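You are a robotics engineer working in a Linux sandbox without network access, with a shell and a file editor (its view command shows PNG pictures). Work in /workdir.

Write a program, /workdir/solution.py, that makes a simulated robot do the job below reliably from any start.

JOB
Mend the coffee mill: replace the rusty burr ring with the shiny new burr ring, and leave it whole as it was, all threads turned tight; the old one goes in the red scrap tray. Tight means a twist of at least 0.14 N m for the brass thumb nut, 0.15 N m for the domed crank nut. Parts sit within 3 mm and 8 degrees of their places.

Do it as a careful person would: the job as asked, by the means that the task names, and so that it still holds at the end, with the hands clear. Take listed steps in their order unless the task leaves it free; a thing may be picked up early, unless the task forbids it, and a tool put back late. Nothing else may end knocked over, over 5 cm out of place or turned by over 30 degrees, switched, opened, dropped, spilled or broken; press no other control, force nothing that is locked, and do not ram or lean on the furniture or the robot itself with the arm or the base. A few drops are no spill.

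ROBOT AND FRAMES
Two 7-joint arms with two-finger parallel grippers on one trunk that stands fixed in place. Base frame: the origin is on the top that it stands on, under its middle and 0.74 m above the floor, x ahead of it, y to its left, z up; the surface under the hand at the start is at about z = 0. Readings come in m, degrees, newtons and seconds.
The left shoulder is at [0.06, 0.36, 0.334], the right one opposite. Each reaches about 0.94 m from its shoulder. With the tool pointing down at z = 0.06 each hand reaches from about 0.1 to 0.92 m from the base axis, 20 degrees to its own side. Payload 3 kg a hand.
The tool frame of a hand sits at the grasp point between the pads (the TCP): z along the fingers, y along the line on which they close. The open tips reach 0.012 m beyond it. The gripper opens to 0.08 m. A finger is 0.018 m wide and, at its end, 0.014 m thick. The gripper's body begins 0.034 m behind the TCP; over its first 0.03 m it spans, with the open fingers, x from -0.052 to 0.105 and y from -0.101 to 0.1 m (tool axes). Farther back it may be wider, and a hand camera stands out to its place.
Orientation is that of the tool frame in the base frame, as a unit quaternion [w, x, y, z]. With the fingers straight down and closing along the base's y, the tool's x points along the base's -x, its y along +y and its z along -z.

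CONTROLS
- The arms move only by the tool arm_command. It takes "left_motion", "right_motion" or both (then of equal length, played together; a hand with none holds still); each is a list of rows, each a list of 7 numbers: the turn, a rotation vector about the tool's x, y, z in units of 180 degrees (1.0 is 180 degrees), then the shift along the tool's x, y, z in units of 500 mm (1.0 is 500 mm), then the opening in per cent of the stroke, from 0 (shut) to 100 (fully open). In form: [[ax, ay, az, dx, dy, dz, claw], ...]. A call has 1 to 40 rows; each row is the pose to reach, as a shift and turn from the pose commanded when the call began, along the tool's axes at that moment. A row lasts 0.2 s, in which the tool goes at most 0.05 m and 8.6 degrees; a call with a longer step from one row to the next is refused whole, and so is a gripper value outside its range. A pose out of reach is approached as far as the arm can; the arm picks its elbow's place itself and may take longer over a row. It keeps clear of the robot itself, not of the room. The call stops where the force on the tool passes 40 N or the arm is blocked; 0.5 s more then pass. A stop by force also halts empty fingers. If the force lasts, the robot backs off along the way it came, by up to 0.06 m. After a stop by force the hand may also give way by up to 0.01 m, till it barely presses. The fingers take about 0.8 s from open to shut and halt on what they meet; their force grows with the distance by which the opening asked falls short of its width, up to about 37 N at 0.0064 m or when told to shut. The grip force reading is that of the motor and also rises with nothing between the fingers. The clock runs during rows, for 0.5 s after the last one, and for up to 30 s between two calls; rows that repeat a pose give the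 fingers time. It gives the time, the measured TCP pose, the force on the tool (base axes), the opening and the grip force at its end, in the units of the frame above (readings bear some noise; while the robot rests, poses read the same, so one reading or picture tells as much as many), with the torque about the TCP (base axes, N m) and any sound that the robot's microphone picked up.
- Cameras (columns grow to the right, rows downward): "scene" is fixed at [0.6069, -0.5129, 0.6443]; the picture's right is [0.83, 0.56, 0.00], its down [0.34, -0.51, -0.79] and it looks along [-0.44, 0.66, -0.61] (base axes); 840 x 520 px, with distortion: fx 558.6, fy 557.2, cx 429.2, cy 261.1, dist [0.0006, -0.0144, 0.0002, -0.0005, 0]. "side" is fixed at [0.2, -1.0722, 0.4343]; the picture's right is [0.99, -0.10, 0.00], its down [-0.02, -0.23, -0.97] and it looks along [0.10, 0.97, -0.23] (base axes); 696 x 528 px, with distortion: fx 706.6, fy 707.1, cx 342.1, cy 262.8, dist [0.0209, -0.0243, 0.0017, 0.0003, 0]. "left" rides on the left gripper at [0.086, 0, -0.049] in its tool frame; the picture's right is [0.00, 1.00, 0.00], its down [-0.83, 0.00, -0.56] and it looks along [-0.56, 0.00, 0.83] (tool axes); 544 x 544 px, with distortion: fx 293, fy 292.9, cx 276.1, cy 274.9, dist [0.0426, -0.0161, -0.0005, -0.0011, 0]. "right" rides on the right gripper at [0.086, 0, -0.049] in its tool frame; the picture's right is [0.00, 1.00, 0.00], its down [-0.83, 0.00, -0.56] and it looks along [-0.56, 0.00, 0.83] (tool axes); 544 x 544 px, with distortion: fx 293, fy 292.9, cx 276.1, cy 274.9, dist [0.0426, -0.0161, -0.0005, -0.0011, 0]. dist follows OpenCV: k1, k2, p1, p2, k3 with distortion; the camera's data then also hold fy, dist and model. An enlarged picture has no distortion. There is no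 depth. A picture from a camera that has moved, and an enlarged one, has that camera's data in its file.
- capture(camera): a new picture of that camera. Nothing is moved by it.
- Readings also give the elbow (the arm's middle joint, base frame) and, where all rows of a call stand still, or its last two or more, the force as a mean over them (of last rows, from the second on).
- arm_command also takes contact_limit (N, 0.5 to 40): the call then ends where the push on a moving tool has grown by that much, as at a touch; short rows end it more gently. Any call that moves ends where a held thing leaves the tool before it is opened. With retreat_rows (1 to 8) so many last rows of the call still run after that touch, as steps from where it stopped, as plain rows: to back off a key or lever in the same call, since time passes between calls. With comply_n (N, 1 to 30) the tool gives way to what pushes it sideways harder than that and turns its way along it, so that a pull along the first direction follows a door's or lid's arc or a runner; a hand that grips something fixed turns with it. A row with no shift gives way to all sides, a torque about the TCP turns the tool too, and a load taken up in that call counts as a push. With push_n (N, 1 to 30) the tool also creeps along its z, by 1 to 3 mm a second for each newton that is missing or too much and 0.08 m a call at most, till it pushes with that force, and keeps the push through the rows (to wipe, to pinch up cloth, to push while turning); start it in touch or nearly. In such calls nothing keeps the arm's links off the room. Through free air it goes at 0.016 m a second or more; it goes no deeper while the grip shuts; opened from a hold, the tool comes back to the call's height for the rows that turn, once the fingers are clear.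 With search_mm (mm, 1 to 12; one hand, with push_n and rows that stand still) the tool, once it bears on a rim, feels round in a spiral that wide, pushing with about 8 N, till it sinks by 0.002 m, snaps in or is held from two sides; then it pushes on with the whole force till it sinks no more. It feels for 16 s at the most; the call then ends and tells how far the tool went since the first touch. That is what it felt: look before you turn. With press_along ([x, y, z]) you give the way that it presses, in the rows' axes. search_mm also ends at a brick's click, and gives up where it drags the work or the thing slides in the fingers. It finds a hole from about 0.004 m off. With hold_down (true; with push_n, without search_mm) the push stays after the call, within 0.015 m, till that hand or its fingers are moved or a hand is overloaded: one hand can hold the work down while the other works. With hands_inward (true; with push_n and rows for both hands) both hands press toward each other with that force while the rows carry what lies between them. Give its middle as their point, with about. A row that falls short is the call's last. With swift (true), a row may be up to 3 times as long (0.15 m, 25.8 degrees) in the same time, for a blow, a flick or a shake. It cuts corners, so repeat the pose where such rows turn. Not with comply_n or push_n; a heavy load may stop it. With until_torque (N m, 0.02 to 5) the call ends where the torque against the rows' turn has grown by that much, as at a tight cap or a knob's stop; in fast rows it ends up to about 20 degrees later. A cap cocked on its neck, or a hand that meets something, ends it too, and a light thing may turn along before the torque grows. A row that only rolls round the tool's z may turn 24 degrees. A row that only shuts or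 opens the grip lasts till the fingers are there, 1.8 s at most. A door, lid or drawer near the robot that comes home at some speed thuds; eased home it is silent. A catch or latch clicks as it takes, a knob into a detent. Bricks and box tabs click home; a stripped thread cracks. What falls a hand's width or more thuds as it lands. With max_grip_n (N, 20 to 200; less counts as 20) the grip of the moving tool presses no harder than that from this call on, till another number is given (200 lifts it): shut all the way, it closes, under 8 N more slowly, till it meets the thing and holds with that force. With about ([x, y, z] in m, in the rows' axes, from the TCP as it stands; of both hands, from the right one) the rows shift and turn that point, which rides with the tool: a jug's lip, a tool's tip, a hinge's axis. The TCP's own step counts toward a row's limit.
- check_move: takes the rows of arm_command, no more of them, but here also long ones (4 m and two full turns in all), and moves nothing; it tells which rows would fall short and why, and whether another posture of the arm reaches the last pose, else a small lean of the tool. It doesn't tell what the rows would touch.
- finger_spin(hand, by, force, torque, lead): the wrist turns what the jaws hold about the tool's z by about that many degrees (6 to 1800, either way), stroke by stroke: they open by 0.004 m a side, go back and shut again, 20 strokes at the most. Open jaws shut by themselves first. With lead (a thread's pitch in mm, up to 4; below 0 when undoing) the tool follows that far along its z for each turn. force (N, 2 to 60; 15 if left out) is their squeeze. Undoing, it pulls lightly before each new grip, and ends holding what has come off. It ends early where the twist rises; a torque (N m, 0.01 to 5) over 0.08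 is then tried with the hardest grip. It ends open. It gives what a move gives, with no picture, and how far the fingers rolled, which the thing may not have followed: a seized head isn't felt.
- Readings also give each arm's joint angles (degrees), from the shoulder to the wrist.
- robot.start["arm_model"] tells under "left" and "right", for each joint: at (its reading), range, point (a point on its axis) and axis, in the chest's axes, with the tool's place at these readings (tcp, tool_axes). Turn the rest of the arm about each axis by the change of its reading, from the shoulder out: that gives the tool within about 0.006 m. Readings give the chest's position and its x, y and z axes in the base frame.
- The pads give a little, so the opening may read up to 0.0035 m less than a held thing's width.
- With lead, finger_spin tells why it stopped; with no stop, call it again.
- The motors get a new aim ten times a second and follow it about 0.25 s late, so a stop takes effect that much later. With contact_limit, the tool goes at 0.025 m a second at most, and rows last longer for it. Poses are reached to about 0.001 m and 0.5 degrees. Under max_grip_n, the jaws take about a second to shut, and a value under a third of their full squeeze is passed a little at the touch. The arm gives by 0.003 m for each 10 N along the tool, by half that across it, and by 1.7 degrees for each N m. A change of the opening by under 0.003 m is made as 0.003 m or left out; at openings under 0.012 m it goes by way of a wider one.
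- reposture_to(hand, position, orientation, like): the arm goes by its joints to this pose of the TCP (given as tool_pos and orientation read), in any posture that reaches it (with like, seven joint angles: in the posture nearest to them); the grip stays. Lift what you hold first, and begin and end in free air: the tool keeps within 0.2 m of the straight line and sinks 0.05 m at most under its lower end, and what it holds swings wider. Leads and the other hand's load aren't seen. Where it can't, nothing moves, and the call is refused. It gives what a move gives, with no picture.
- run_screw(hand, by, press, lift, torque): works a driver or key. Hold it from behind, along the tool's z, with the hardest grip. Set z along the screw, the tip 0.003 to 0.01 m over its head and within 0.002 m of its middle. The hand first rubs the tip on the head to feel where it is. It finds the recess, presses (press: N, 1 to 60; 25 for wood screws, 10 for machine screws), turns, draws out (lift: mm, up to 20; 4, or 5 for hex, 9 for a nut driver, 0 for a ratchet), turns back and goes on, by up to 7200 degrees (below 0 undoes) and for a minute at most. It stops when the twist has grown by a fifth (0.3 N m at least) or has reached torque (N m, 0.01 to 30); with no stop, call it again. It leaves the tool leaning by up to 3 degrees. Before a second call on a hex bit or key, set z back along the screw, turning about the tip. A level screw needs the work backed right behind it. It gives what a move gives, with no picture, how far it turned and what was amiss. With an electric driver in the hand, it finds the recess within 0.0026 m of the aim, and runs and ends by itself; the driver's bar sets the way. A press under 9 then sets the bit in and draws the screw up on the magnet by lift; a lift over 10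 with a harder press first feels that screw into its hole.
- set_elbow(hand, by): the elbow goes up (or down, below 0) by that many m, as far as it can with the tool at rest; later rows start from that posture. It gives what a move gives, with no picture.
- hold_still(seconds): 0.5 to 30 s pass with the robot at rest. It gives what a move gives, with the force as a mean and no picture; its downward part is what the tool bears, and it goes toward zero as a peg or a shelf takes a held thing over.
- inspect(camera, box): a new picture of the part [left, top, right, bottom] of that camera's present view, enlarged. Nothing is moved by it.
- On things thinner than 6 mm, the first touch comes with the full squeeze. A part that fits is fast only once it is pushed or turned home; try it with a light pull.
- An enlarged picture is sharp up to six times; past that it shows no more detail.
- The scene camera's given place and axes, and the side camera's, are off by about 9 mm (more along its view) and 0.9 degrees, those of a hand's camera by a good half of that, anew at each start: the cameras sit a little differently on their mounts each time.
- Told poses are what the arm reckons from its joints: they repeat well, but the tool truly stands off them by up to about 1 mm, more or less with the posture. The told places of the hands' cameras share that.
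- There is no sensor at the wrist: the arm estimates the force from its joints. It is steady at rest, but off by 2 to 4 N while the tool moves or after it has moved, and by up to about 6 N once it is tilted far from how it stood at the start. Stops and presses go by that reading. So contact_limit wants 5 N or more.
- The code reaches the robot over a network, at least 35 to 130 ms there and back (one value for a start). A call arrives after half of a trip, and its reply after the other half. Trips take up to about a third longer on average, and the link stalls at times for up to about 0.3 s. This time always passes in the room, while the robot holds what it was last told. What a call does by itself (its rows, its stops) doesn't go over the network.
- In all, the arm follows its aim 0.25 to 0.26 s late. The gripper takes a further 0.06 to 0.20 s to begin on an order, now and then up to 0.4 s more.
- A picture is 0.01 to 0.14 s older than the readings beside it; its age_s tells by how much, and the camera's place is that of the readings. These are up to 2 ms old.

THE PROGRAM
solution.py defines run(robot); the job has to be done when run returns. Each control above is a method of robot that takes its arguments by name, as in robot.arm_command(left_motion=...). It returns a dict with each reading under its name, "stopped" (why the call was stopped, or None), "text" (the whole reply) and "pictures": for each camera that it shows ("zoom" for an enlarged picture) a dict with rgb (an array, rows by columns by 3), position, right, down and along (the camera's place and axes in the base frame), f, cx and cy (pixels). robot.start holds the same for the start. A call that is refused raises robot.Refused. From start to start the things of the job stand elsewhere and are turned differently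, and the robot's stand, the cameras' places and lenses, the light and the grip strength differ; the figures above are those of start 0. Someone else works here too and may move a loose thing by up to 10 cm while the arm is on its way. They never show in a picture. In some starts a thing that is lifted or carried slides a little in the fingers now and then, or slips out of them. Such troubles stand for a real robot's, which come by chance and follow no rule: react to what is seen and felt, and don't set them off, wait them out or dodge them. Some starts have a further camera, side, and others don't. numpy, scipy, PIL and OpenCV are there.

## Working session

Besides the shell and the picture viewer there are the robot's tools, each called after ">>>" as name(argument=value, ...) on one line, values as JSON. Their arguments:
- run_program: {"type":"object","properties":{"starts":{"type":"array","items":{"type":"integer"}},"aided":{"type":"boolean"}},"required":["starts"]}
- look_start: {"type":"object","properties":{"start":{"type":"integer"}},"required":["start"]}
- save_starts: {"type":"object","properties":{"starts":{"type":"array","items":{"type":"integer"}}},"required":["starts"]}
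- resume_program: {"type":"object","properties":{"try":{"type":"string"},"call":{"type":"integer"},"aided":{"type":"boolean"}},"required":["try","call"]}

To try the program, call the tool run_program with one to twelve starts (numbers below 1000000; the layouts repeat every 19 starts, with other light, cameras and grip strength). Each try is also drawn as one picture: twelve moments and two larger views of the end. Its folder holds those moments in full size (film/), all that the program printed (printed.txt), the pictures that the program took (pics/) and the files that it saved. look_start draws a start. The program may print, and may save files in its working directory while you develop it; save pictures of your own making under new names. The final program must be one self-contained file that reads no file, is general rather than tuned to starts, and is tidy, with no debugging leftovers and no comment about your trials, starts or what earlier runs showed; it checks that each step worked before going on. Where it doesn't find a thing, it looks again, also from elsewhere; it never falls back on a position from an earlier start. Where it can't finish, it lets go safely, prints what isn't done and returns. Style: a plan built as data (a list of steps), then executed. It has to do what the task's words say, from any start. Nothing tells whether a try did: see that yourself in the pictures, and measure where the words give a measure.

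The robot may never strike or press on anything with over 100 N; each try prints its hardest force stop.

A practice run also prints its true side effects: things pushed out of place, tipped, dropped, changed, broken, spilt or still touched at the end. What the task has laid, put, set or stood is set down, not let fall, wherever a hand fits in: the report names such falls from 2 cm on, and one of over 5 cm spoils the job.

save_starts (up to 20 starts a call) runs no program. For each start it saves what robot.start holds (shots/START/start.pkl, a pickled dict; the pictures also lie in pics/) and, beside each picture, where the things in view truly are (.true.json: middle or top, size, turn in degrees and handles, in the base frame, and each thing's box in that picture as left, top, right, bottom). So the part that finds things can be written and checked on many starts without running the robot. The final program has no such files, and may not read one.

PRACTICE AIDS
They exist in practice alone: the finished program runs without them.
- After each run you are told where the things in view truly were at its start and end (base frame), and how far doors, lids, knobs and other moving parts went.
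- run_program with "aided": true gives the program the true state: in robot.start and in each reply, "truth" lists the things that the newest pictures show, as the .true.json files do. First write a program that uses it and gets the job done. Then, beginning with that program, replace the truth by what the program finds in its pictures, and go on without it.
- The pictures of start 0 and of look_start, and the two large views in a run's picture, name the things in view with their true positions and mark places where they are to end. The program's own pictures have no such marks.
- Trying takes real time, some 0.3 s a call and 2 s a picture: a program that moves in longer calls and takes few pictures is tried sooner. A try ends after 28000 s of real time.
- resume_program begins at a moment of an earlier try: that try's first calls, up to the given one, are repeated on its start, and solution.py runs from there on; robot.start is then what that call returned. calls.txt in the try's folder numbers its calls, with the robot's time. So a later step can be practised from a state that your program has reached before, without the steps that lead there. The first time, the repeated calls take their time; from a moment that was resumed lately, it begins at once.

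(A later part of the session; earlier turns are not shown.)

View /tmp/m.png

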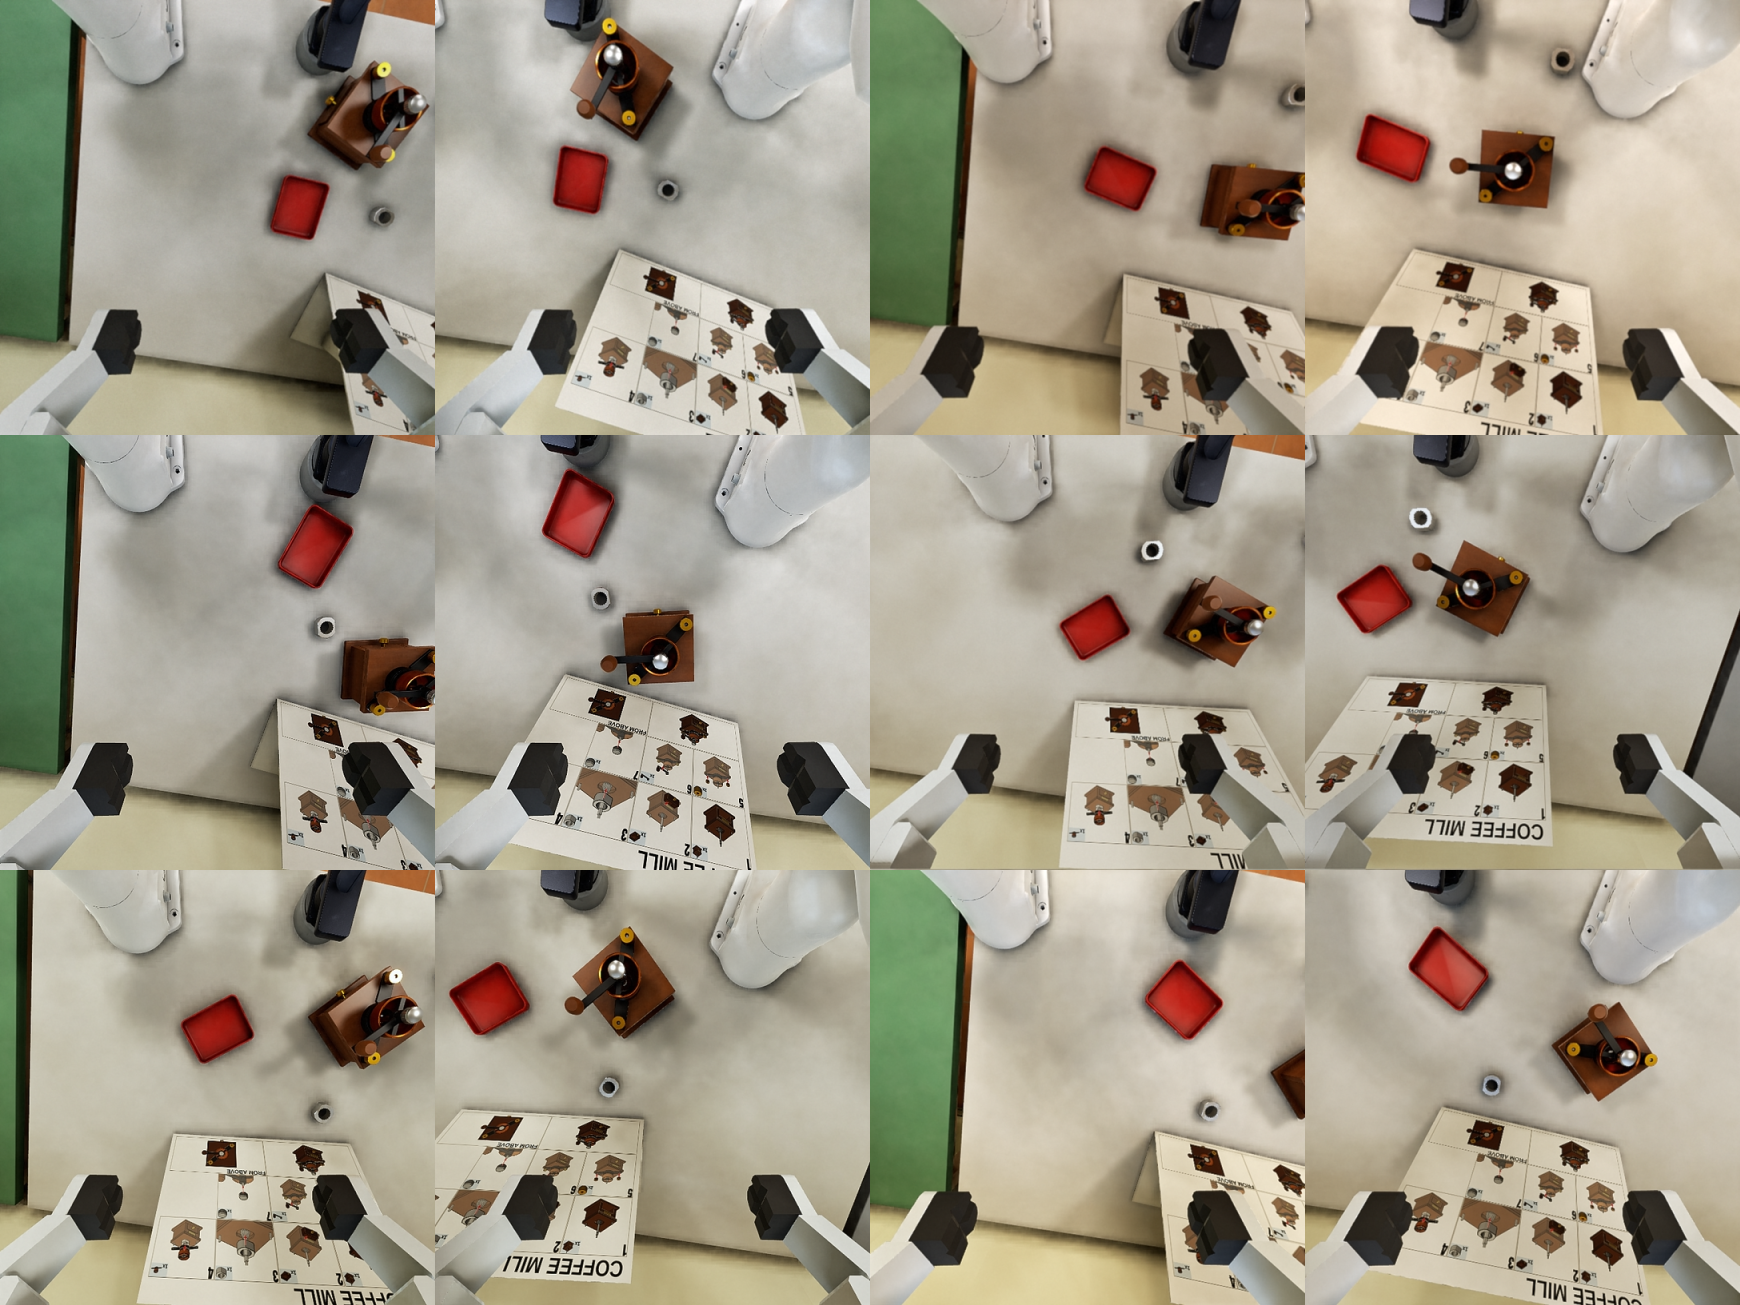

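```bash
cd /workdir; df -h . | tail -1; for r in 011 014 015 019; do echo "=== $r"; sed -n '/^def strokes\|^def main/,$p' runs/${r}_start3/solution.py | tail -60; done
```

```text
/dev/vda        252G  2.0G   80G   3% /
=== 011
            p=q
        return s.play(pts,'strokes',**k)
    def spin(s,**k):
        s.last=s.r.finger_spin(hand=s.h,**k); s.sync(); s.claw=s.last[s.h+'_gripper_width']/0.0008; s.show('spin'); print(extra(s.last))
    def zoom(s,X=None,half=105):
        if X is None: u=(276,410)
        else:
            p,R=s.meas(); d=R.T@(np.array(X)-p)-[0.086,0,-0.049]; z=d@[-0.5639,0,0.8259]
            u=(276+293*d[1]/z,275+293*(d@[-0.8259,0,-0.5639])/z)
        u=np.clip(u,half,544-half)
        return s.r.inspect(camera=s.h,box=[int(u[0]-half),int(u[1]-half),int(u[0]+half),int(u[1]+half)])
def fixed_zoom(robot,cam,X,half):
    S=robot.capture(camera=cam)['pictures'][cam]; u=proj(S,X); H_,W_=S['rgb'].shape[:2]; hy=half*H_/W_
    return robot.inspect(camera=cam,box=[int(u[0]-half),int(u[1]-hy),int(u[0]+half),int(u[1]+hy)])
class Kin:
    def __init__(s,start,h):
        m=start['arm_model'][h]; s.at=np.radians(m['at']); s.rng=np.radians(m['range'])
        C=np.array(start['chest axes']).T; o=np.array(start['chest position'])
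        s.pt=np.array(m['point'])@C.T+o; s.ax=np.array(m['axis'])@C.T; s.ax/=np.linalg.norm(s.ax,axis=1)[:,None]
        s.tcp=C@m['tcp']+o; s.Rt=C@np.array(m['tool_axes']).T
    def fk(s,q):
        R=np.eye(3);t=np.zeros(3);P=[];A=[]
        for i in range(7):
            P.append(R@s.pt[i]+t);A.append(R@s.ax[i])
            Ri=Rot.from_rotvec(s.ax[i]*(q[i]-s.at[i])).as_matrix()
            t=t+R@(s.pt[i]-Ri@s.pt[i]); R=R@Ri
        return R@s.tcp+t,R@s.Rt,np.array(P),np.array(A)
    def ik(s,p,R,q0,j3=None,it=100):
        q=np.array(q0,float)
        if j3 is not None: q[2]=j3
        for _ in range(it):
            x,Rx_,P,A=s.fk(q); e=np.r_[p-x,0.3*Rot.from_matrix(R@Rx_.T).as_rotvec()]
            if np.linalg.norm(e)<1e-4: return q
            J=np.r_[np.cross(A,x-P).T,0.3*A.T]
            if j3 is not None: J[:,2]=0
            d=J.T@np.linalg.solve(J@J.T+1e-4*np.eye(6),e); d*=min(1,0.3/np.abs(d).max())
            q=np.clip(q+d,s.rng[:,0],s.rng[:,1])
        return None
def repo(H,K,p,yaw):
    p=np.array(p,float); sh=K.pt[0]; az=np.degrees(np.arctan2(p[1]-sh[1],p[0]-sh[0])); sg=1 if H.h=='right' else -1
    q=K.ik(p,down(yaw),np.radians([sg*az,0,0,130,0,50,sg*(az-yaw)]),0.0)
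    H.last=H.r.reposture_to(hand=H.h,position=p.tolist(),orientation=R2q(down(yaw)),like=np.degrees(q).tolist()); H.p=p;H.yaw=yaw;H.R=down(yaw); H.show('repo')
def kin(h): return Kin({'arm_model': {'left': {'at': [-18.2, -23.7, -0.48, 140.03, -0.21, 63.66, -18.55], 'range': [[-164.0, 164.0], [-99.0, 99.0], [-164.0, 164.0], [6.0, 174.0], [-164.0, 164.0], [-33.0, 179.0], [-209.0, 119.0]], 'point': [[0.06, 0.36, 0.0], [0.06, 0.36, 0.0], [-0.0607, 0.3203, 0.2894], [0.0109, 0.3446, 0.3225], [0.3718, 0.4659, 0.2262], [0.3718, 0.4659, 0.2262], [0.4552, 0.4939, 0.1192]], 'axis': [[0.0, 0.0, -1.0], [-0.3123, 0.95, 0.0], [0.3818, 0.1255, -0.9157], [-0.3195, 0.9476, -0.0033], [-0.8497, -0.285, 0.4436], [-0.318, 0.9481, -0.0001], [-0.0002, 0.0, 1.0]], 'slides': [False, False, False, False, False, False, False], 'tcp': [0.4553, 0.4939, 0.0192], 'tool_axes': [[-1.0, 0.0001, -0.0002], [0.0001, 1.0, 0.0], [0.0002, 0.0, -1.0]]}, 'right': {'at': [25.69, 13.66, 5.26, 88.35, -1.26, 78.06, 31.08], 'range': [[-164.0, 164.0], [-99.0, 99.0], [-164.0, 164.0], [6.0, 174.0], [-164.0, 164.0], [-33.0, 179.0], [-209.0, 119.0]], 'point': [[0.06, -0.36, 0.0], [0.06, -0.36, 0.0], [0.1273, -0.3276, 0.3071], [0.1959, -0.2862, 0.2877], [0.5333, -0.0851, 0.2888], [0.5333, -0.0851, 0.2888], [0.6086, -0.0397, 0.1818]], 'axis': [[0.0, 0.0, 1.0], [-0.4336, 0.9011, 0.0], [0.2128, 0.1024, 0.9717], [-0.5121, 0.8587, 0.0217], [0.8379, 0.5049, -0.2072], [-0.5161, 0.8565, 0.0001], [-0.0003, 0.0, -1.0]], 'slides': [False, False, False, False, False, False, False], 'tcp': [0.6086, -0.0397, 0.0818], 'tool_axes': [[-1.0, 0.0002, 0.0003], [0.0002, 1.0, 0.0], [-0.0003, 0.0, -1.0]]}}, 'chest axes': [[1.0, 0.0, 0.0], [0.0, 1.0, 0.0], [0.0, 0.0, 1.0]], 'chest position': [0.0001, 0.0004, 0.3341]},h)
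def run(robot):
    H=Hand(robot,'right'); H.yaw=290; H.sync(); H.claw=25; K=kin('right')
    c=np.array([0.275,0.170,0])
    H.dz(0.06)
    P=np.array([0.32,-0.08,0]); repo(H,K,P+[0,0,0.25],90)
    H.go(P+[0,0,0.02]); H.go(P+[0,0,0.012],step=0.0015,contact_limit=6); tr(H.last,'crank nut')
    H.go(w=0.04); H.go(P+[0,0,0.25])
    H.go(c+[0,0,0.22],116,w=0.035); H.go(c+[0,0,0.161],step=0.02); H.zoom()
    H.go(w=0.0); tr(H.last,'mill crank','box'); H.zoom()
    H.dz(0.015,step=0.003); tr(H.last,'mill crank','box'); H.dz(0.07); H.zoom(H.p+H.R[:,0]*0.03,200); tr(H.last,'mill crank','box')
    P=np.array([0.17,0.0,0]); H.go(P+[0,0,0.24],130); H.go(P+[0,0,0.026]); tr(H.last,'mill crank')
    H.go(P+[0,0,0.012],step=0.0015,contact_limit=6); tr(H.last,'mill crank'); H.go(w=0.035); H.dz(0.06);  H.zoom(P+H.R[:,0]*0.03,170); tr(H.last,'mill crank')
    H.go(P+[0,0,0.24])
    B=c+Rz(161)@[0.068,0,0]
    H.go(B+[0,0,0.24],135,w=0.032); H.go(B+[0,0,0.15]); H.zoom(B+[0,0,0.11],120); H.go(B+[0,0,0.114],step=0.01); H.zoom()
    for z,y in ((0.114,187),(0.111,135),(0.108,187),(0.105,135)):
        H.go(B+[0,0,z]); H.go(yaw=y,ang=4); tr(H.last,'box')
=== 014
        R=np.eye(3);t=np.zeros(3);P=[];A=[]
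        for i in range(7):
            P.append(R@s.pt[i]+t);A.append(R@s.ax[i])
            Ri=Rot.from_rotvec(s.ax[i]*(q[i]-s.at[i])).as_matrix()
            t=t+R@(s.pt[i]-Ri@s.pt[i]); R=R@Ri
        return R@s.tcp+t,R@s.Rt,np.array(P),np.array(A)
    def ik(s,p,R,q0,j3=None,it=100):
        q=np.array(q0,float)
        if j3 is not None: q[2]=j3
        for _ in range(it):
            x,Rx_,P,A=s.fk(q); e=np.r_[p-x,0.3*Rot.from_matrix(R@Rx_.T).as_rotvec()]
            if np.linalg.norm(e)<1e-4: return q
            J=np.r_[np.cross(A,x-P).T,0.3*A.T]
            if j3 is not None: J[:,2]=0
            d=J.T@np.linalg.solve(J@J.T+1e-4*np.eye(6),e); d*=min(1,0.3/np.abs(d).max())
            q=np.clip(q+d,s.rng[:,0],s.rng[:,1])
        return None
def repo(H,K,p,yaw):
    p=np.array(p,float); sh=K.pt[0]; az=np.degrees(np.arctan2(p[1]-sh[1],p[0]-sh[0])); sg=1 if H.h=='right' else -1
    q=K.ik(p,down(yaw),np.radians([sg*az,0,0,130,0,50,sg*(az-yaw)]),0.0)
    H.last=H.r.reposture_to(hand=H.h,position=p.tolist(),orientation=R2q(down(yaw)),like=np.degrees(q).tolist()); H.p=p;H.yaw=yaw;H.R=down(yaw); H.show('repo')
def kin(h): return Kin({'arm_model': {'left': {'at': [-18.2, -23.7, -0.48, 140.03, -0.21, 63.66, -18.55], 'range': [[-164.0, 164.0], [-99.0, 99.0], [-164.0, 164.0], [6.0, 174.0], [-164.0, 164.0], [-33.0, 179.0], [-209.0, 119.0]], 'point': [[0.06, 0.36, 0.0], [0.06, 0.36, 0.0], [-0.0607, 0.3203, 0.2894], [0.0109, 0.3446, 0.3225], [0.3718, 0.4659, 0.2262], [0.3718, 0.4659, 0.2262], [0.4552, 0.4939, 0.1192]], 'axis': [[0.0, 0.0, -1.0], [-0.3123, 0.95, 0.0], [0.3818, 0.1255, -0.9157], [-0.3195, 0.9476, -0.0033], [-0.8497, -0.285, 0.4436], [-0.318, 0.9481, -0.0001], [-0.0002, 0.0, 1.0]], 'slides': [False, False, False, False, False, False, False], 'tcp': [0.4553, 0.4939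, 0.0192], 'tool_axes': [[-1.0, 0.0001, -0.0002], [0.0001, 1.0, 0.0], [0.0002, 0.0, -1.0]]}, 'right': {'at': [25.69, 13.66, 5.26, 88.35, -1.26, 78.06, 31.08], 'range': [[-164.0, 164.0], [-99.0, 99.0], [-164.0, 164.0], [6.0, 174.0], [-164.0, 164.0], [-33.0, 179.0], [-209.0, 119.0]], 'point': [[0.06, -0.36, 0.0], [0.06, -0.36, 0.0], [0.1273, -0.3276, 0.3071], [0.1959, -0.2862, 0.2877], [0.5333, -0.0851, 0.2888], [0.5333, -0.0851, 0.2888], [0.6086, -0.0397, 0.1818]], 'axis': [[0.0, 0.0, 1.0], [-0.4336, 0.9011, 0.0], [0.2128, 0.1024, 0.9717], [-0.5121, 0.8587, 0.0217], [0.8379, 0.5049, -0.2072], [-0.5161, 0.8565, 0.0001], [-0.0003, 0.0, -1.0]], 'slides': [False, False, False, False, False, False, False], 'tcp': [0.6086, -0.0397, 0.0818], 'tool_axes': [[-1.0, 0.0002, 0.0003], [0.0002, 1.0, 0.0], [-0.0003, 0.0, -1.0]]}}, 'chest axes': [[1.0, 0.0, 0.0], [0.0, 1.0, 0.0], [0.0, 0.0, 1.0]], 'chest position': [0.0001, 0.0004, 0.3341]},h)
def find(r,name,near=None):
    c=[x for x in r['truth'] if name in x['name']]
    if near is not None: c.sort(key=lambda x:np.hypot(*(np.array(x['centre'][:2])-near[:2])))
    return c[0]
def fix(H,p):
    """closed loop on the measured pose"""
    m,_=H.meas(); d=np.array(p)-m; H.go(H.p+d,tag='fix')
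def unscrew(H,B,yaw):
    H.go(B+[0,0,0.24],yaw-48,w=0.032); H.go(B+[0,0,0.15]); H.zoom(B+[0,0,0.105],90)
    H.go(B+[0,0,0.115],step=0.01); fix(H,B+[0,0,0.115])
    for i in range(8):
        H.strokes(3,95.6,0.018,0.030); tr(H.last,'box','thumb')
    H.strokes(3,95.6,0.018,0.030,back=False); tr(H.last,'box','thumb')
    H.dz(0.004,step=0.001,hold=2); tr(H.last,'box','thumb')
    H.dz(0.012,step=0.003,hold=2); tr(H.last,'box','thumb')
    H.go([*H.p[:2],0.25]); H.zoom(None,70)
def park(H,K,p,yaw,z):
    repo(H,K,[*p,0.25],yaw); H.go([*p,z+0.01]); H.go([*p,z],step=0.0015); tr(H.last,'thumb','hopper')
def run(robot):
    H=Hand(robot,'right'); H.yaw=135; H.sync(); K=kin('right')
    c=np.array([0.275,0.170,0]); B=c+Rz(161)@[0.068,0,0]
    unscrew(H,B,161)
    park(H,K,[0.14,0.11],120,0.0200); H.go(w=0.04); H.dz(0.04); H.zoom([0.14,0.11,0.01],70); H.go([0.14,0.11,0.25])
    robot.capture(camera='right'); r=robot.capture(camera='scene')
    n=find(r,'thumb',c-Rz(161)@[0.068,0,0]); A=np.array([*n['centre'][:2],0]); print(A)
    unscrew(H,A,161)
    park(H,K,[0.31,-0.19],60,0.0200); H.go(w=0.04); H.dz(0.04); H.zoom([0.31,-0.19,0.01],70); H.go([0.31,-0.19,0.25])
    r=robot.capture(camera='scene'); tr(r,'')
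    n=find(r,'box'); c=np.array([*n['centre'][:2],0]); y=n['yaw']+225
    H.go(c+[0,0,0.25],y,w=0.08); H.zoom(c+[0,0,0.1],130)
    H.go(c+[0,0,0.145],step=0.015); fix(H,c+[0,0,0.145]); H.zoom(c+[0,0,0.12],200)
    H.go(w=0); tr(H.last,'box','hopper')
    H.dz(0.02,step=0.002); tr(H.last,'box','hopper')
    H.go([*H.p[:2],0.28],step=0.01); tr(H.last,'box','hopper'); robot.capture(camera='right')
    repo(H,K,[0.45,-0.33,0.28],40); H.go([0.45,-0.33,0.065]); H.go([0.45,-0.33,0.0555],step=0.0015); tr(H.last,'hopper'); H.go(w=0.08); H.dz(0.08); robot.capture(camera='right'); H.dz(0.12)
    for y in (161,116,60):
        H.go(c+[0,0,0.26],y); H.zoom(c+[0,0,0.1],110)
    r=robot.capture(camera='scene'); tr(r,'')
=== 015
=== 019
def main(robot):
    robot=Resumed(robot); A=Arm(robot,'right')
    G=lambda c,y,z: tool(c*[1,1,0]+z*UP+0.006*heading(y),y,45)
    n=vec(0.262,-0.001)
    up_visit(A,[tool(n+z*UP,86) for z in (0.26,0.12,0.016)]); A.grip(0.056)
    must(A.go(tool(n+0.07*UP,86)),A); P=locate(A,RING,standing(n,11))
    must(A.go(tool(P.p+0.016*UP,86),shift=0.01),A); A.grip(0); show(A,'grip','new'); look(A)
    m=vec(0.28,-0.04)
    must(A.go(A.aim.raised(0.02)),A); must(A.go(tool(m+0.036*UP,86)),A); must(A.go(tool(m+0.0165*UP,86),shift=0.003),A); A.grip(0.054); show(A,'set','new')
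    up_visit(A,[G(m,11,z) for z in (0.24,0.12,0.024)]); A.grip(0.05)
    must(A.go(G(m,11,0.07)),A); P=locate(A,RING,standing(m,11))
    must(A.go(G(P.p,P.yaw,0.024),shift=0.01),A); show(A,'down','new'); A.grip(0); show(A,'grip','new'); look(A,None,120)
    up_visit(A,[G(c,Y,z) for z in (0.24,0.16,0.106)]); A.go(G(c,Y,0.205)); show(A,'above','new','box'); look(A,None,120)
    must(A.go(G(c,Y,0.15),shift=0.01),A); show(A,'on spindle','new','box'); look(A,None,120)
    must(A.go(G(c,Y,0.122),shift=0.005),A); show(A,'near','new','box'); look(A,None,120)
    for z in (0.116,0.112,0.109,0.107,0.106,0.105):
        must(A.go(G(c,Y,z),shift=0.001,rest=2),A); show(A,f'z{z}','new','box')
    A.grip(0.05); show(A,'open','new','box'); look(A,None,120)
    A.go(G(c,Y,0.24),shift=0.02); show(A,'away','new','box'); look(A,c+0.1*UP,130)
    h=vec(0.45,-0.33)
    up_visit(A,[tool(h+z*UP,-140+180) for z in (0.26,0.15,0.055)]); A.grip(0.08); A.go(A.aim.at_height(0.15)); tr(robot.capture(camera='right'),'hopper')
    P=locate(A,HOPPER,standing(h,-140),150,reach=0.008)
```

```bash
cd /workdir; for r in 020 022 024 025 027 028; do echo "=== $r"; sed -n '/^def up_visit/,$p' runs/${r}_start3/solution.py | tail -n +3; done; cat runs/028_start3/log.txt | cut -c1-220 | head -40
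```

```text
=== 020
def roll(A,deg,opening,dz=0,ang=23.9,rest=1,**k):
    g=A.aim.spun(deg).raised(dz); return A.go(g,opening,angle=ang,rest=rest,**k)
def main(robot):
    robot=Resumed(robot); A=Arm(robot,'right')
    h=vec(0.4499,-0.3309)
    must(A.go(tool(h+0.1*UP,39.6)),A); must(A.go(tool(h+0.055*UP,39.6),shift=0.01,rest=1),A); A.grip(0); show(A,'grip','hopper'); look(A,None,200)
    up_visit(A,[tool(c+z*UP,161) for z in (0.26,0.2,0.145)]); show(A,'above','hopper'); look(A,None,250)
    must(A.go(tool(c+0.172*UP,161),shift=0.01,rest=1),A); show(A,'near','hopper'); look(A,None,250)
    for z in (0.163,0.158,0.15,0.146,0.145,0.144):
        must(A.go(tool(c+z*UP,161),shift=0.0015,rest=2),A); show(A,f'z{z}','hopper','box')
    A.grip(0.08); show(A,'open','hopper','box'); A.go(A.aim.at_height(0.26)); look(A,c+0.1*UP,130)
    n=vec(0.31,-0.19); S=c+0.068*heading(161)
    up_visit(A,[tool(n+z*UP,60) for z in (0.26,0.12,0.02)]); A.grip(0.04)
    must(A.go(tool(n+0.06*UP,60)),A); P=locate(A,THUMB_NUT,standing(n),60,fr=ON_TABLE*[1,1,1,1,1,0])
    must(A.go(tool(P.p+0.019*UP,60),shift=0.01,rest=1),A); A.grip(0.018); show(A,'grip','thumb'); look(A,None,70)
    up_visit(A,[tool(S+z*UP,161) for z in (0.26,0.2,0.115)])
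    must(A.go(tool(S+0.135*UP,161),shift=0.02,rest=1),A); show(A,'over','thumb','box'); look(A,None,70)
    for z in (0.128,0.126,0.124,0.122,0.121,0.120,0.119):
        must(A.go(tool(S+z*UP,161),shift=0.001,rest=2),A); show(A,f'z{z}','thumb')
        if A.force[2]>8: break
    look(A,None,70)
=== 022
def st(A):
    return [(x['name'][:6],x['centre'],x['yaw']) for x in A.reply.get('truth',[]) if ('thumb' in x['name'] or 'box' in x['name']) and x['centre'][2]>0.05]
def main(robot):
    robot=Resumed(robot); A=Arm(robot,'right'); S=c+0.068*heading(161); A.opening=0.03
    A.aim=tool(S+0.114*UP,208.5)
    robot.capture(camera='scene')
    A.grip(0); show(A,'grip'); print(st(A))
    for d in [10,10,5,5,3,3]+[2]*14:
        ok=A.go(A.aim.spun(-d),0)
        print(f'aim {A.aim.yaw:.1f} is {A.pose.yaw:.1f} F{A.force} T{A.torque} w{A.width} g{A.reply["right_gripper_force"]}',st(A),extra(A.reply)[6:150])
        if not ok: break
    for i in range(3):
        A.note(robot.hold_still(seconds=1)); print(f'is {A.pose.yaw:.1f} F{A.force} T{A.torque}',st(A))
    A.grip(0.03); show(A,'open'); print(st(A))
=== 024
def st(A):
    return [(x['name'][:6],x['centre'],x['yaw'],x['tilt']) for x in A.reply.get('truth',[]) if ('crank' in x['name'] or 'box' in x['name']) and x['centre'][2]>0.05]
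def main(robot):
    robot=Resumed(robot); A=Arm(robot,'right'); A.opening=0.03
    must(A.go(A.aim.at_height(0.24),shift=0.02),A); V=[]
    M=BOX+HOPPER.placed(standing(0.09*UP,45))+THUMB_NUT.at(*STUDS[1][:2],0.095)
    for y in (161,116):
        A.go(tool(c+0.23*UP,y),rest=1); V.append(look(A,c+0.1*UP,170))
    B,s=match(V,M,standing(c,Y),ON_TABLE,0.004); print('mill',B.p,B.yaw,s)
    n=vec(0.17,0)
    up_visit(A,[tool(n+z*UP,129) for z in (0.26,0.12,0.014)]); A.grip(0.035)
    must(A.go(tool(n+0.08*UP,129)),A); P=locate(A,CRANK,standing(n,-51),170)
    must(A.go(tool(P.p+0.014*UP,P.yaw+180),shift=0.01,rest=1),A); A.grip(0); show(A,'grip','mill crank'); look(A,None,70)
    y=B.yaw+180
    up_visit(A,[tool(B.p+z*UP,y) for z in (0.26,0.2,0.16)])
    must(A.go(tool(B.p+0.195*UP,y),shift=0.02,rest=1),A); show(A,'over'); look(A,None,100); print(st(A))
    for z in (0.184,0.178,0.175,0.173,0.170,0.166,0.162,0.161,0.160):
        must(A.go(tool(B.p+z*UP,y),shift=0.001,rest=1),A); show(A,f'z{z}'); print(st(A))
        if A.force[2]>9: raise Trouble
    look(A,None,70); A.grip(0.035); print(st(A)); A.go(A.aim.at_height(0.24)); look(A,B.p+0.15*UP,200);print(st(A))
    n=vec(0.321,-0.08)
    up_visit(A,[tool(n+z*UP,90) for z in (0.26,0.12,0.014)]); A.grip(0.04)
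    must(A.go(tool(n+0.06*UP,90)),A); P=locate(A,DOME_NUT,standing(n),60,fr=ON_TABLE*[1,1,1,1,1,0])
    must(A.go(tool(P.p+0.0133*UP,90),shift=0.01,rest=1),A); A.grip(0.02); show(A,'grip','nut'); look(A,None,70)
    y=205
    up_visit(A,[tool(B.p+z*UP,y) for z in (0.26,0.2,0.17)])
    must(A.go(tool(B.p+0.195*UP,y),shift=0.02,rest=1),A); show(A,'over'); look(A,None,100); print(st(A))
    for z in (0.187,0.184,0.182,0.181,0.180,0.179):
        must(A.go(tool(B.p+z*UP,y),shift=0.001,rest=1),A); show(A,f'z{z}'); print(st(A))
        if A.force[2]>7: break
    look(A,None,70)
=== 025
def st(A):
    return [(x['name'][:6],x['centre'],x['yaw'],x['tilt']) for x in A.reply.get('truth',[]) if ('crank' in x['name'] or 'box' in x['name']) and x['centre'][2]>0.05]
def main(robot):
    robot=Resumed(robot); A=Arm(robot,'right'); A.opening=0.02
    c=vec(0.2736,0.1712); y=205; A.aim=tool(c+0.182*UP,y); o=0.0043*heading(y)
    A.go(tool(c+0.192*UP,y)); A.go(tool(c+o+0.192*UP,y),rest=1); print(st(A))
    for z in (0.184,0.182,0.181,0.180,0.179):
        must(A.go(tool(c+o+z*UP,y),shift=0.001,rest=1),A); show(A,f'z{z}'); print(st(A))
        if A.force[2]>7: break
    A.grip(0.036); print(st(A)); z=0.1795; A.go(tool(c+z*UP,220),angle=23.9); A.grip(0.03)
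    for i in range(18):
        z1=max(z-0.001*167/360,0.174)
        A.grip(0.0); T0=A.torque[2]
        ok=A.go(tool(c+z1*UP,220-167),0.0,angle=23.9 if i<8 else 12,until_torque=0.15); T1=A.torque[2]; F=A.force.copy(); n1=st(A); e=wrap(A.pose.yaw-(220-167)); msg=extra(A.reply)[:150]
        A.grip(0.032); T2=A.torque[2]
        print(i,ok,f'z{z1:.4f} T {T0:.2f} {T1:.2f} {T2:.2f} d {T1-T2:.2f} F{F} lag{e:.1f}',n1,msg,A.reply['time'])
        if not ok and n1[-1][1][2]<0.1712 and i>12: break
        must(A.go(tool(c+z1*UP,220),0.032,angle=23.9),A); z=z1
=== 027
def st(A):
    return [(x['name'][:6],x['centre'],x['yaw'],x['tilt']) for x in A.reply.get('truth',[]) if ('crank' in x['name'] or 'box' in x['name']) and x['centre'][2]>0.05]
def main(robot):
    robot=Resumed(robot); A=Arm(robot,'right'); A.opening=0.032
    c=vec(0.2736,0.1712); robot.capture(camera='right'); S=tool(c+0.174*UP,220)
    for prof in ([10,5,3,2,2],[10,5,3,2,2],[10,5,3,2,2],[23,12,6,3,2,2],[23,23,12,6,3,2,2],[23,23,12,4,2],[23,23,6,3],[5,3,2,2],[3,3,3],[5,5,5],[1,1,1,1],[23,23,23,23,12,6,3,2,2]):
        A.go(S,0.032); A.grip(0); T0=A.torque[2]
        ok=A.play([(S.spun(-a),0) for a in np.cumsum(prof)]); T1=A.torque[2]; F=A.force.copy(); n1=st(A); e=wrap(A.pose.yaw-A.aim.yaw); w=A.width
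        A.grip(0.032); T2=A.torque[2]
        print(prof,ok,f'T {T0:.2f} {T1:.2f} {T2:.2f} d {T1-T2:.2f} F{F} lag{e:.1f} {wrap(A.pose.yaw-A.aim.yaw):.1f} w{w}',n1,A.reply['time'])
=== 028
def st(A):
    return [(x['name'][:6],x['centre'][2],x['yaw']) for x in A.reply.get('truth',[]) if ('crank' in x['name'] or 'box' in x['name']) and x['centre'][2]>0.05]
def main(robot):
    robot=Resumed(robot); A=Arm(robot,'right'); A.opening=0.032
    c=vec(0.2736,0.1712); robot.capture(camera='right'); S=tool(c+0.174*UP,220)
    A.go(S,0.032); A.grip(0); print(A.torque)
    for i in range(13):
        A.play([(A.aim.spun(-a),0) for a in (4,8,12)]); print(12*(i+1),f'T {A.torque[2]:.2f} F{A.force} lag{wrap(A.pose.yaw-A.aim.yaw):.1f} w{A.width}',st(A),A.reply['time'])
    A.grip(0.032); print(A.torque)
    for i in range(2):
        A.note(robot.hold_still(seconds=5)); print(st(A))
    A.grip(0); print('undo',A.torque)
    for i in range(10):
        A.play([(A.aim.spun(a),0) for a in (4,8,12)]); print(12*(i+1),f'T {A.torque[2]:.2f} F{A.force} lag{wrap(A.pose.yaw-A.aim.yaw):.1f} w{A.width}',st(A),A.reply['time'])
    A.grip(0.032); print(A.torque)
[ 0.1   0.11 -0.11]
12 T -0.01 F[-0.9 -1.5  0. ] lag0.2 w0.023 [('coffee', 0.087, -64.0), ('mill c', 0.166, -66.0), ('domed ', 0.171, 140.0)] 837.8
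24 T 0.07 F[-1.4 -2.   0. ] lag0.2 w0.023 [('coffee', 0.087, -64.0), ('mill c', 0.166, -67.0), ('domed ', 0.171, 128.0)] 839.0
36 T -0.11 F[ 0.3 -0.9  1.6] lag0.0 w0.023 [('coffee', 0.087, -64.0), ('mill c', 0.166, -68.0), ('domed ', 0.171, 115.0)] 840.1
48 T -0.10 F[ 1.2 -3.4  1.2] lag-0.0 w0.023 [('coffee', 0.087, -64.0), ('mill c', 0.166, -68.0), ('domed ', 0.171, 103.0)] 841.3
60 T 0.09 F[-0.5 -5.5  2.2] lag-0.0 w0.023 [('coffee', 0.087, -64.0), ('mill c', 0.166, -69.0), ('domed ', 0.171, 91.0)] 842.4
72 T -0.04 F[-0.8 -6.1  1.8] lag0.1 w0.023 [('coffee', 0.087, -64.0), ('mill c', 0.166, -70.0), ('domed ', 0.171, 80.0)] 843.6
84 T 0.09 F[-0.2 -5.7  1.9] lag0.2 w0.023 [('coffee', 0.087, -64.0), ('mill c', 0.166, -72.0), ('domed ', 0.17, 68.0)] 845.0
96 T 0.16 F[-0.6 -3.2  2.4] lag0.5 w0.023 [('coffee', 0.087, -64.0), ('mill c', 0.165, -73.0), ('domed ', 0.17, 58.0)] 846.1
108 T 0.17 F[-2.5 -1.4  2.8] lag0.4 w0.0231 [('coffee', 0.087, -64.0), ('mill c', 0.165, -73.0), ('domed ', 0.17, 57.0)] 847.4
120 T 0.21 F[-4.1 -3.7  1.3] lag0.6 w0.0228 [('coffee', 0.087, -64.0), ('mill c', 0.165, -74.0), ('domed ', 0.17, 56.0)] 848.5
132 T 0.26 F[-2.2 -3.9  1.4] lag0.5 w0.023 [('coffee', 0.087, -64.0), ('mill c', 0.165, -74.0), ('domed ', 0.17, 51.0)] 849.7
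144 T 0.05 F[-3.8 -2.3  1.8] lag0.0 w0.0231 [('coffee', 0.087, -64.0), ('mill c', 0.165, -74.0), ('domed ', 0.17, 50.0)] 850.9
156 T 0.22 F[-1.  -2.7  0.7] lag0.4 w0.0228 [('coffee', 0.087, -64.0), ('mill c', 0.165, -74.0), ('domed ', 0.17, 50.0)] 852.0
[0.05 0.07 0.03]
[('coffee', 0.087, -64.0), ('mill c', 0.165, -74.0), ('domed ', 0.17, 50.0)]
[('coffee', 0.087, -64.0), ('mill c', 0.165, -74.0), ('domed ', 0.17, 50.0)]
undo [0.14 0.   0.13]
12 T -0.14 F[0.9 0.2 0.9] lag-0.2 w0.0227 [('coffee', 0.087, -64.0), ('mill c', 0.165, -73.0), ('domed ', 0.17, 59.0)] 866.4
24 T -0.06 F[-2.  -3.3  0.1] lag0.1 w0.0227 [('coffee', 0.087, -64.0), ('mill c', 0.166, -72.0), ('domed ', 0.17, 72.0)] 867.7
36 T -0.15 F[-2.4 -1.4  0.7] lag-0.2 w0.0227 [('coffee', 0.087, -64.0), ('mill c', 0.166, -71.0), ('domed ', 0.171, 83.0)] 868.9
48 T -0.03 F[-2.3 -0.5  1.8] lag0.2 w0.0227 [('coffee', 0.087, -64.0), ('mill c', 0.166, -70.0), ('domed ', 0.171, 96.0)] 870.0
60 T 0.00 F[-2.7 -1.8  0.5] lag0.1 w0.0227 [('coffee', 0.087, -64.0), ('mill c', 0.166, -70.0), ('domed ', 0.171, 108.0)] 871.2
72 T -0.11 F[-1.8  0.3  1.2] lag0.1 w0.0227 [('coffee', 0.087, -64.0), ('mill c', 0.166, -69.0), ('domed ', 0.171, 120.0)] 872.3
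84 T -0.08 F[-3.2 -2.1  1.4] lag0.1 w0.0227 [('coffee', 0.087, -64.0), ('mill c', 0.166, -69.0), ('domed ', 0.171, 132.0)] 873.5
96 T -0.05 F[-2.1 -0.5  1. ] lag0.3 w0.0227 [('coffee', 0.087, -64.0), ('mill c', 0.166, -68.0), ('domed ', 0.171, 144.0)] 874.6
108 T -0.10 F[-2.4 -0.2  0.9] lag-0.1 w0.0227 [('coffee', 0.087, -64.0), ('mill c', 0.166, -68.0), ('domed ', 0.171, 155.0)] 875.8
120 T -0.11 F[-2.7 -3.9  3. ] lag0.4 w0.0227 [('coffee', 0.087, -64.0), ('mill c', 0.166, -68.0), ('domed ', 0.171, 168.0)] 877.0
[ 0.16  0.16 -0.04]
```

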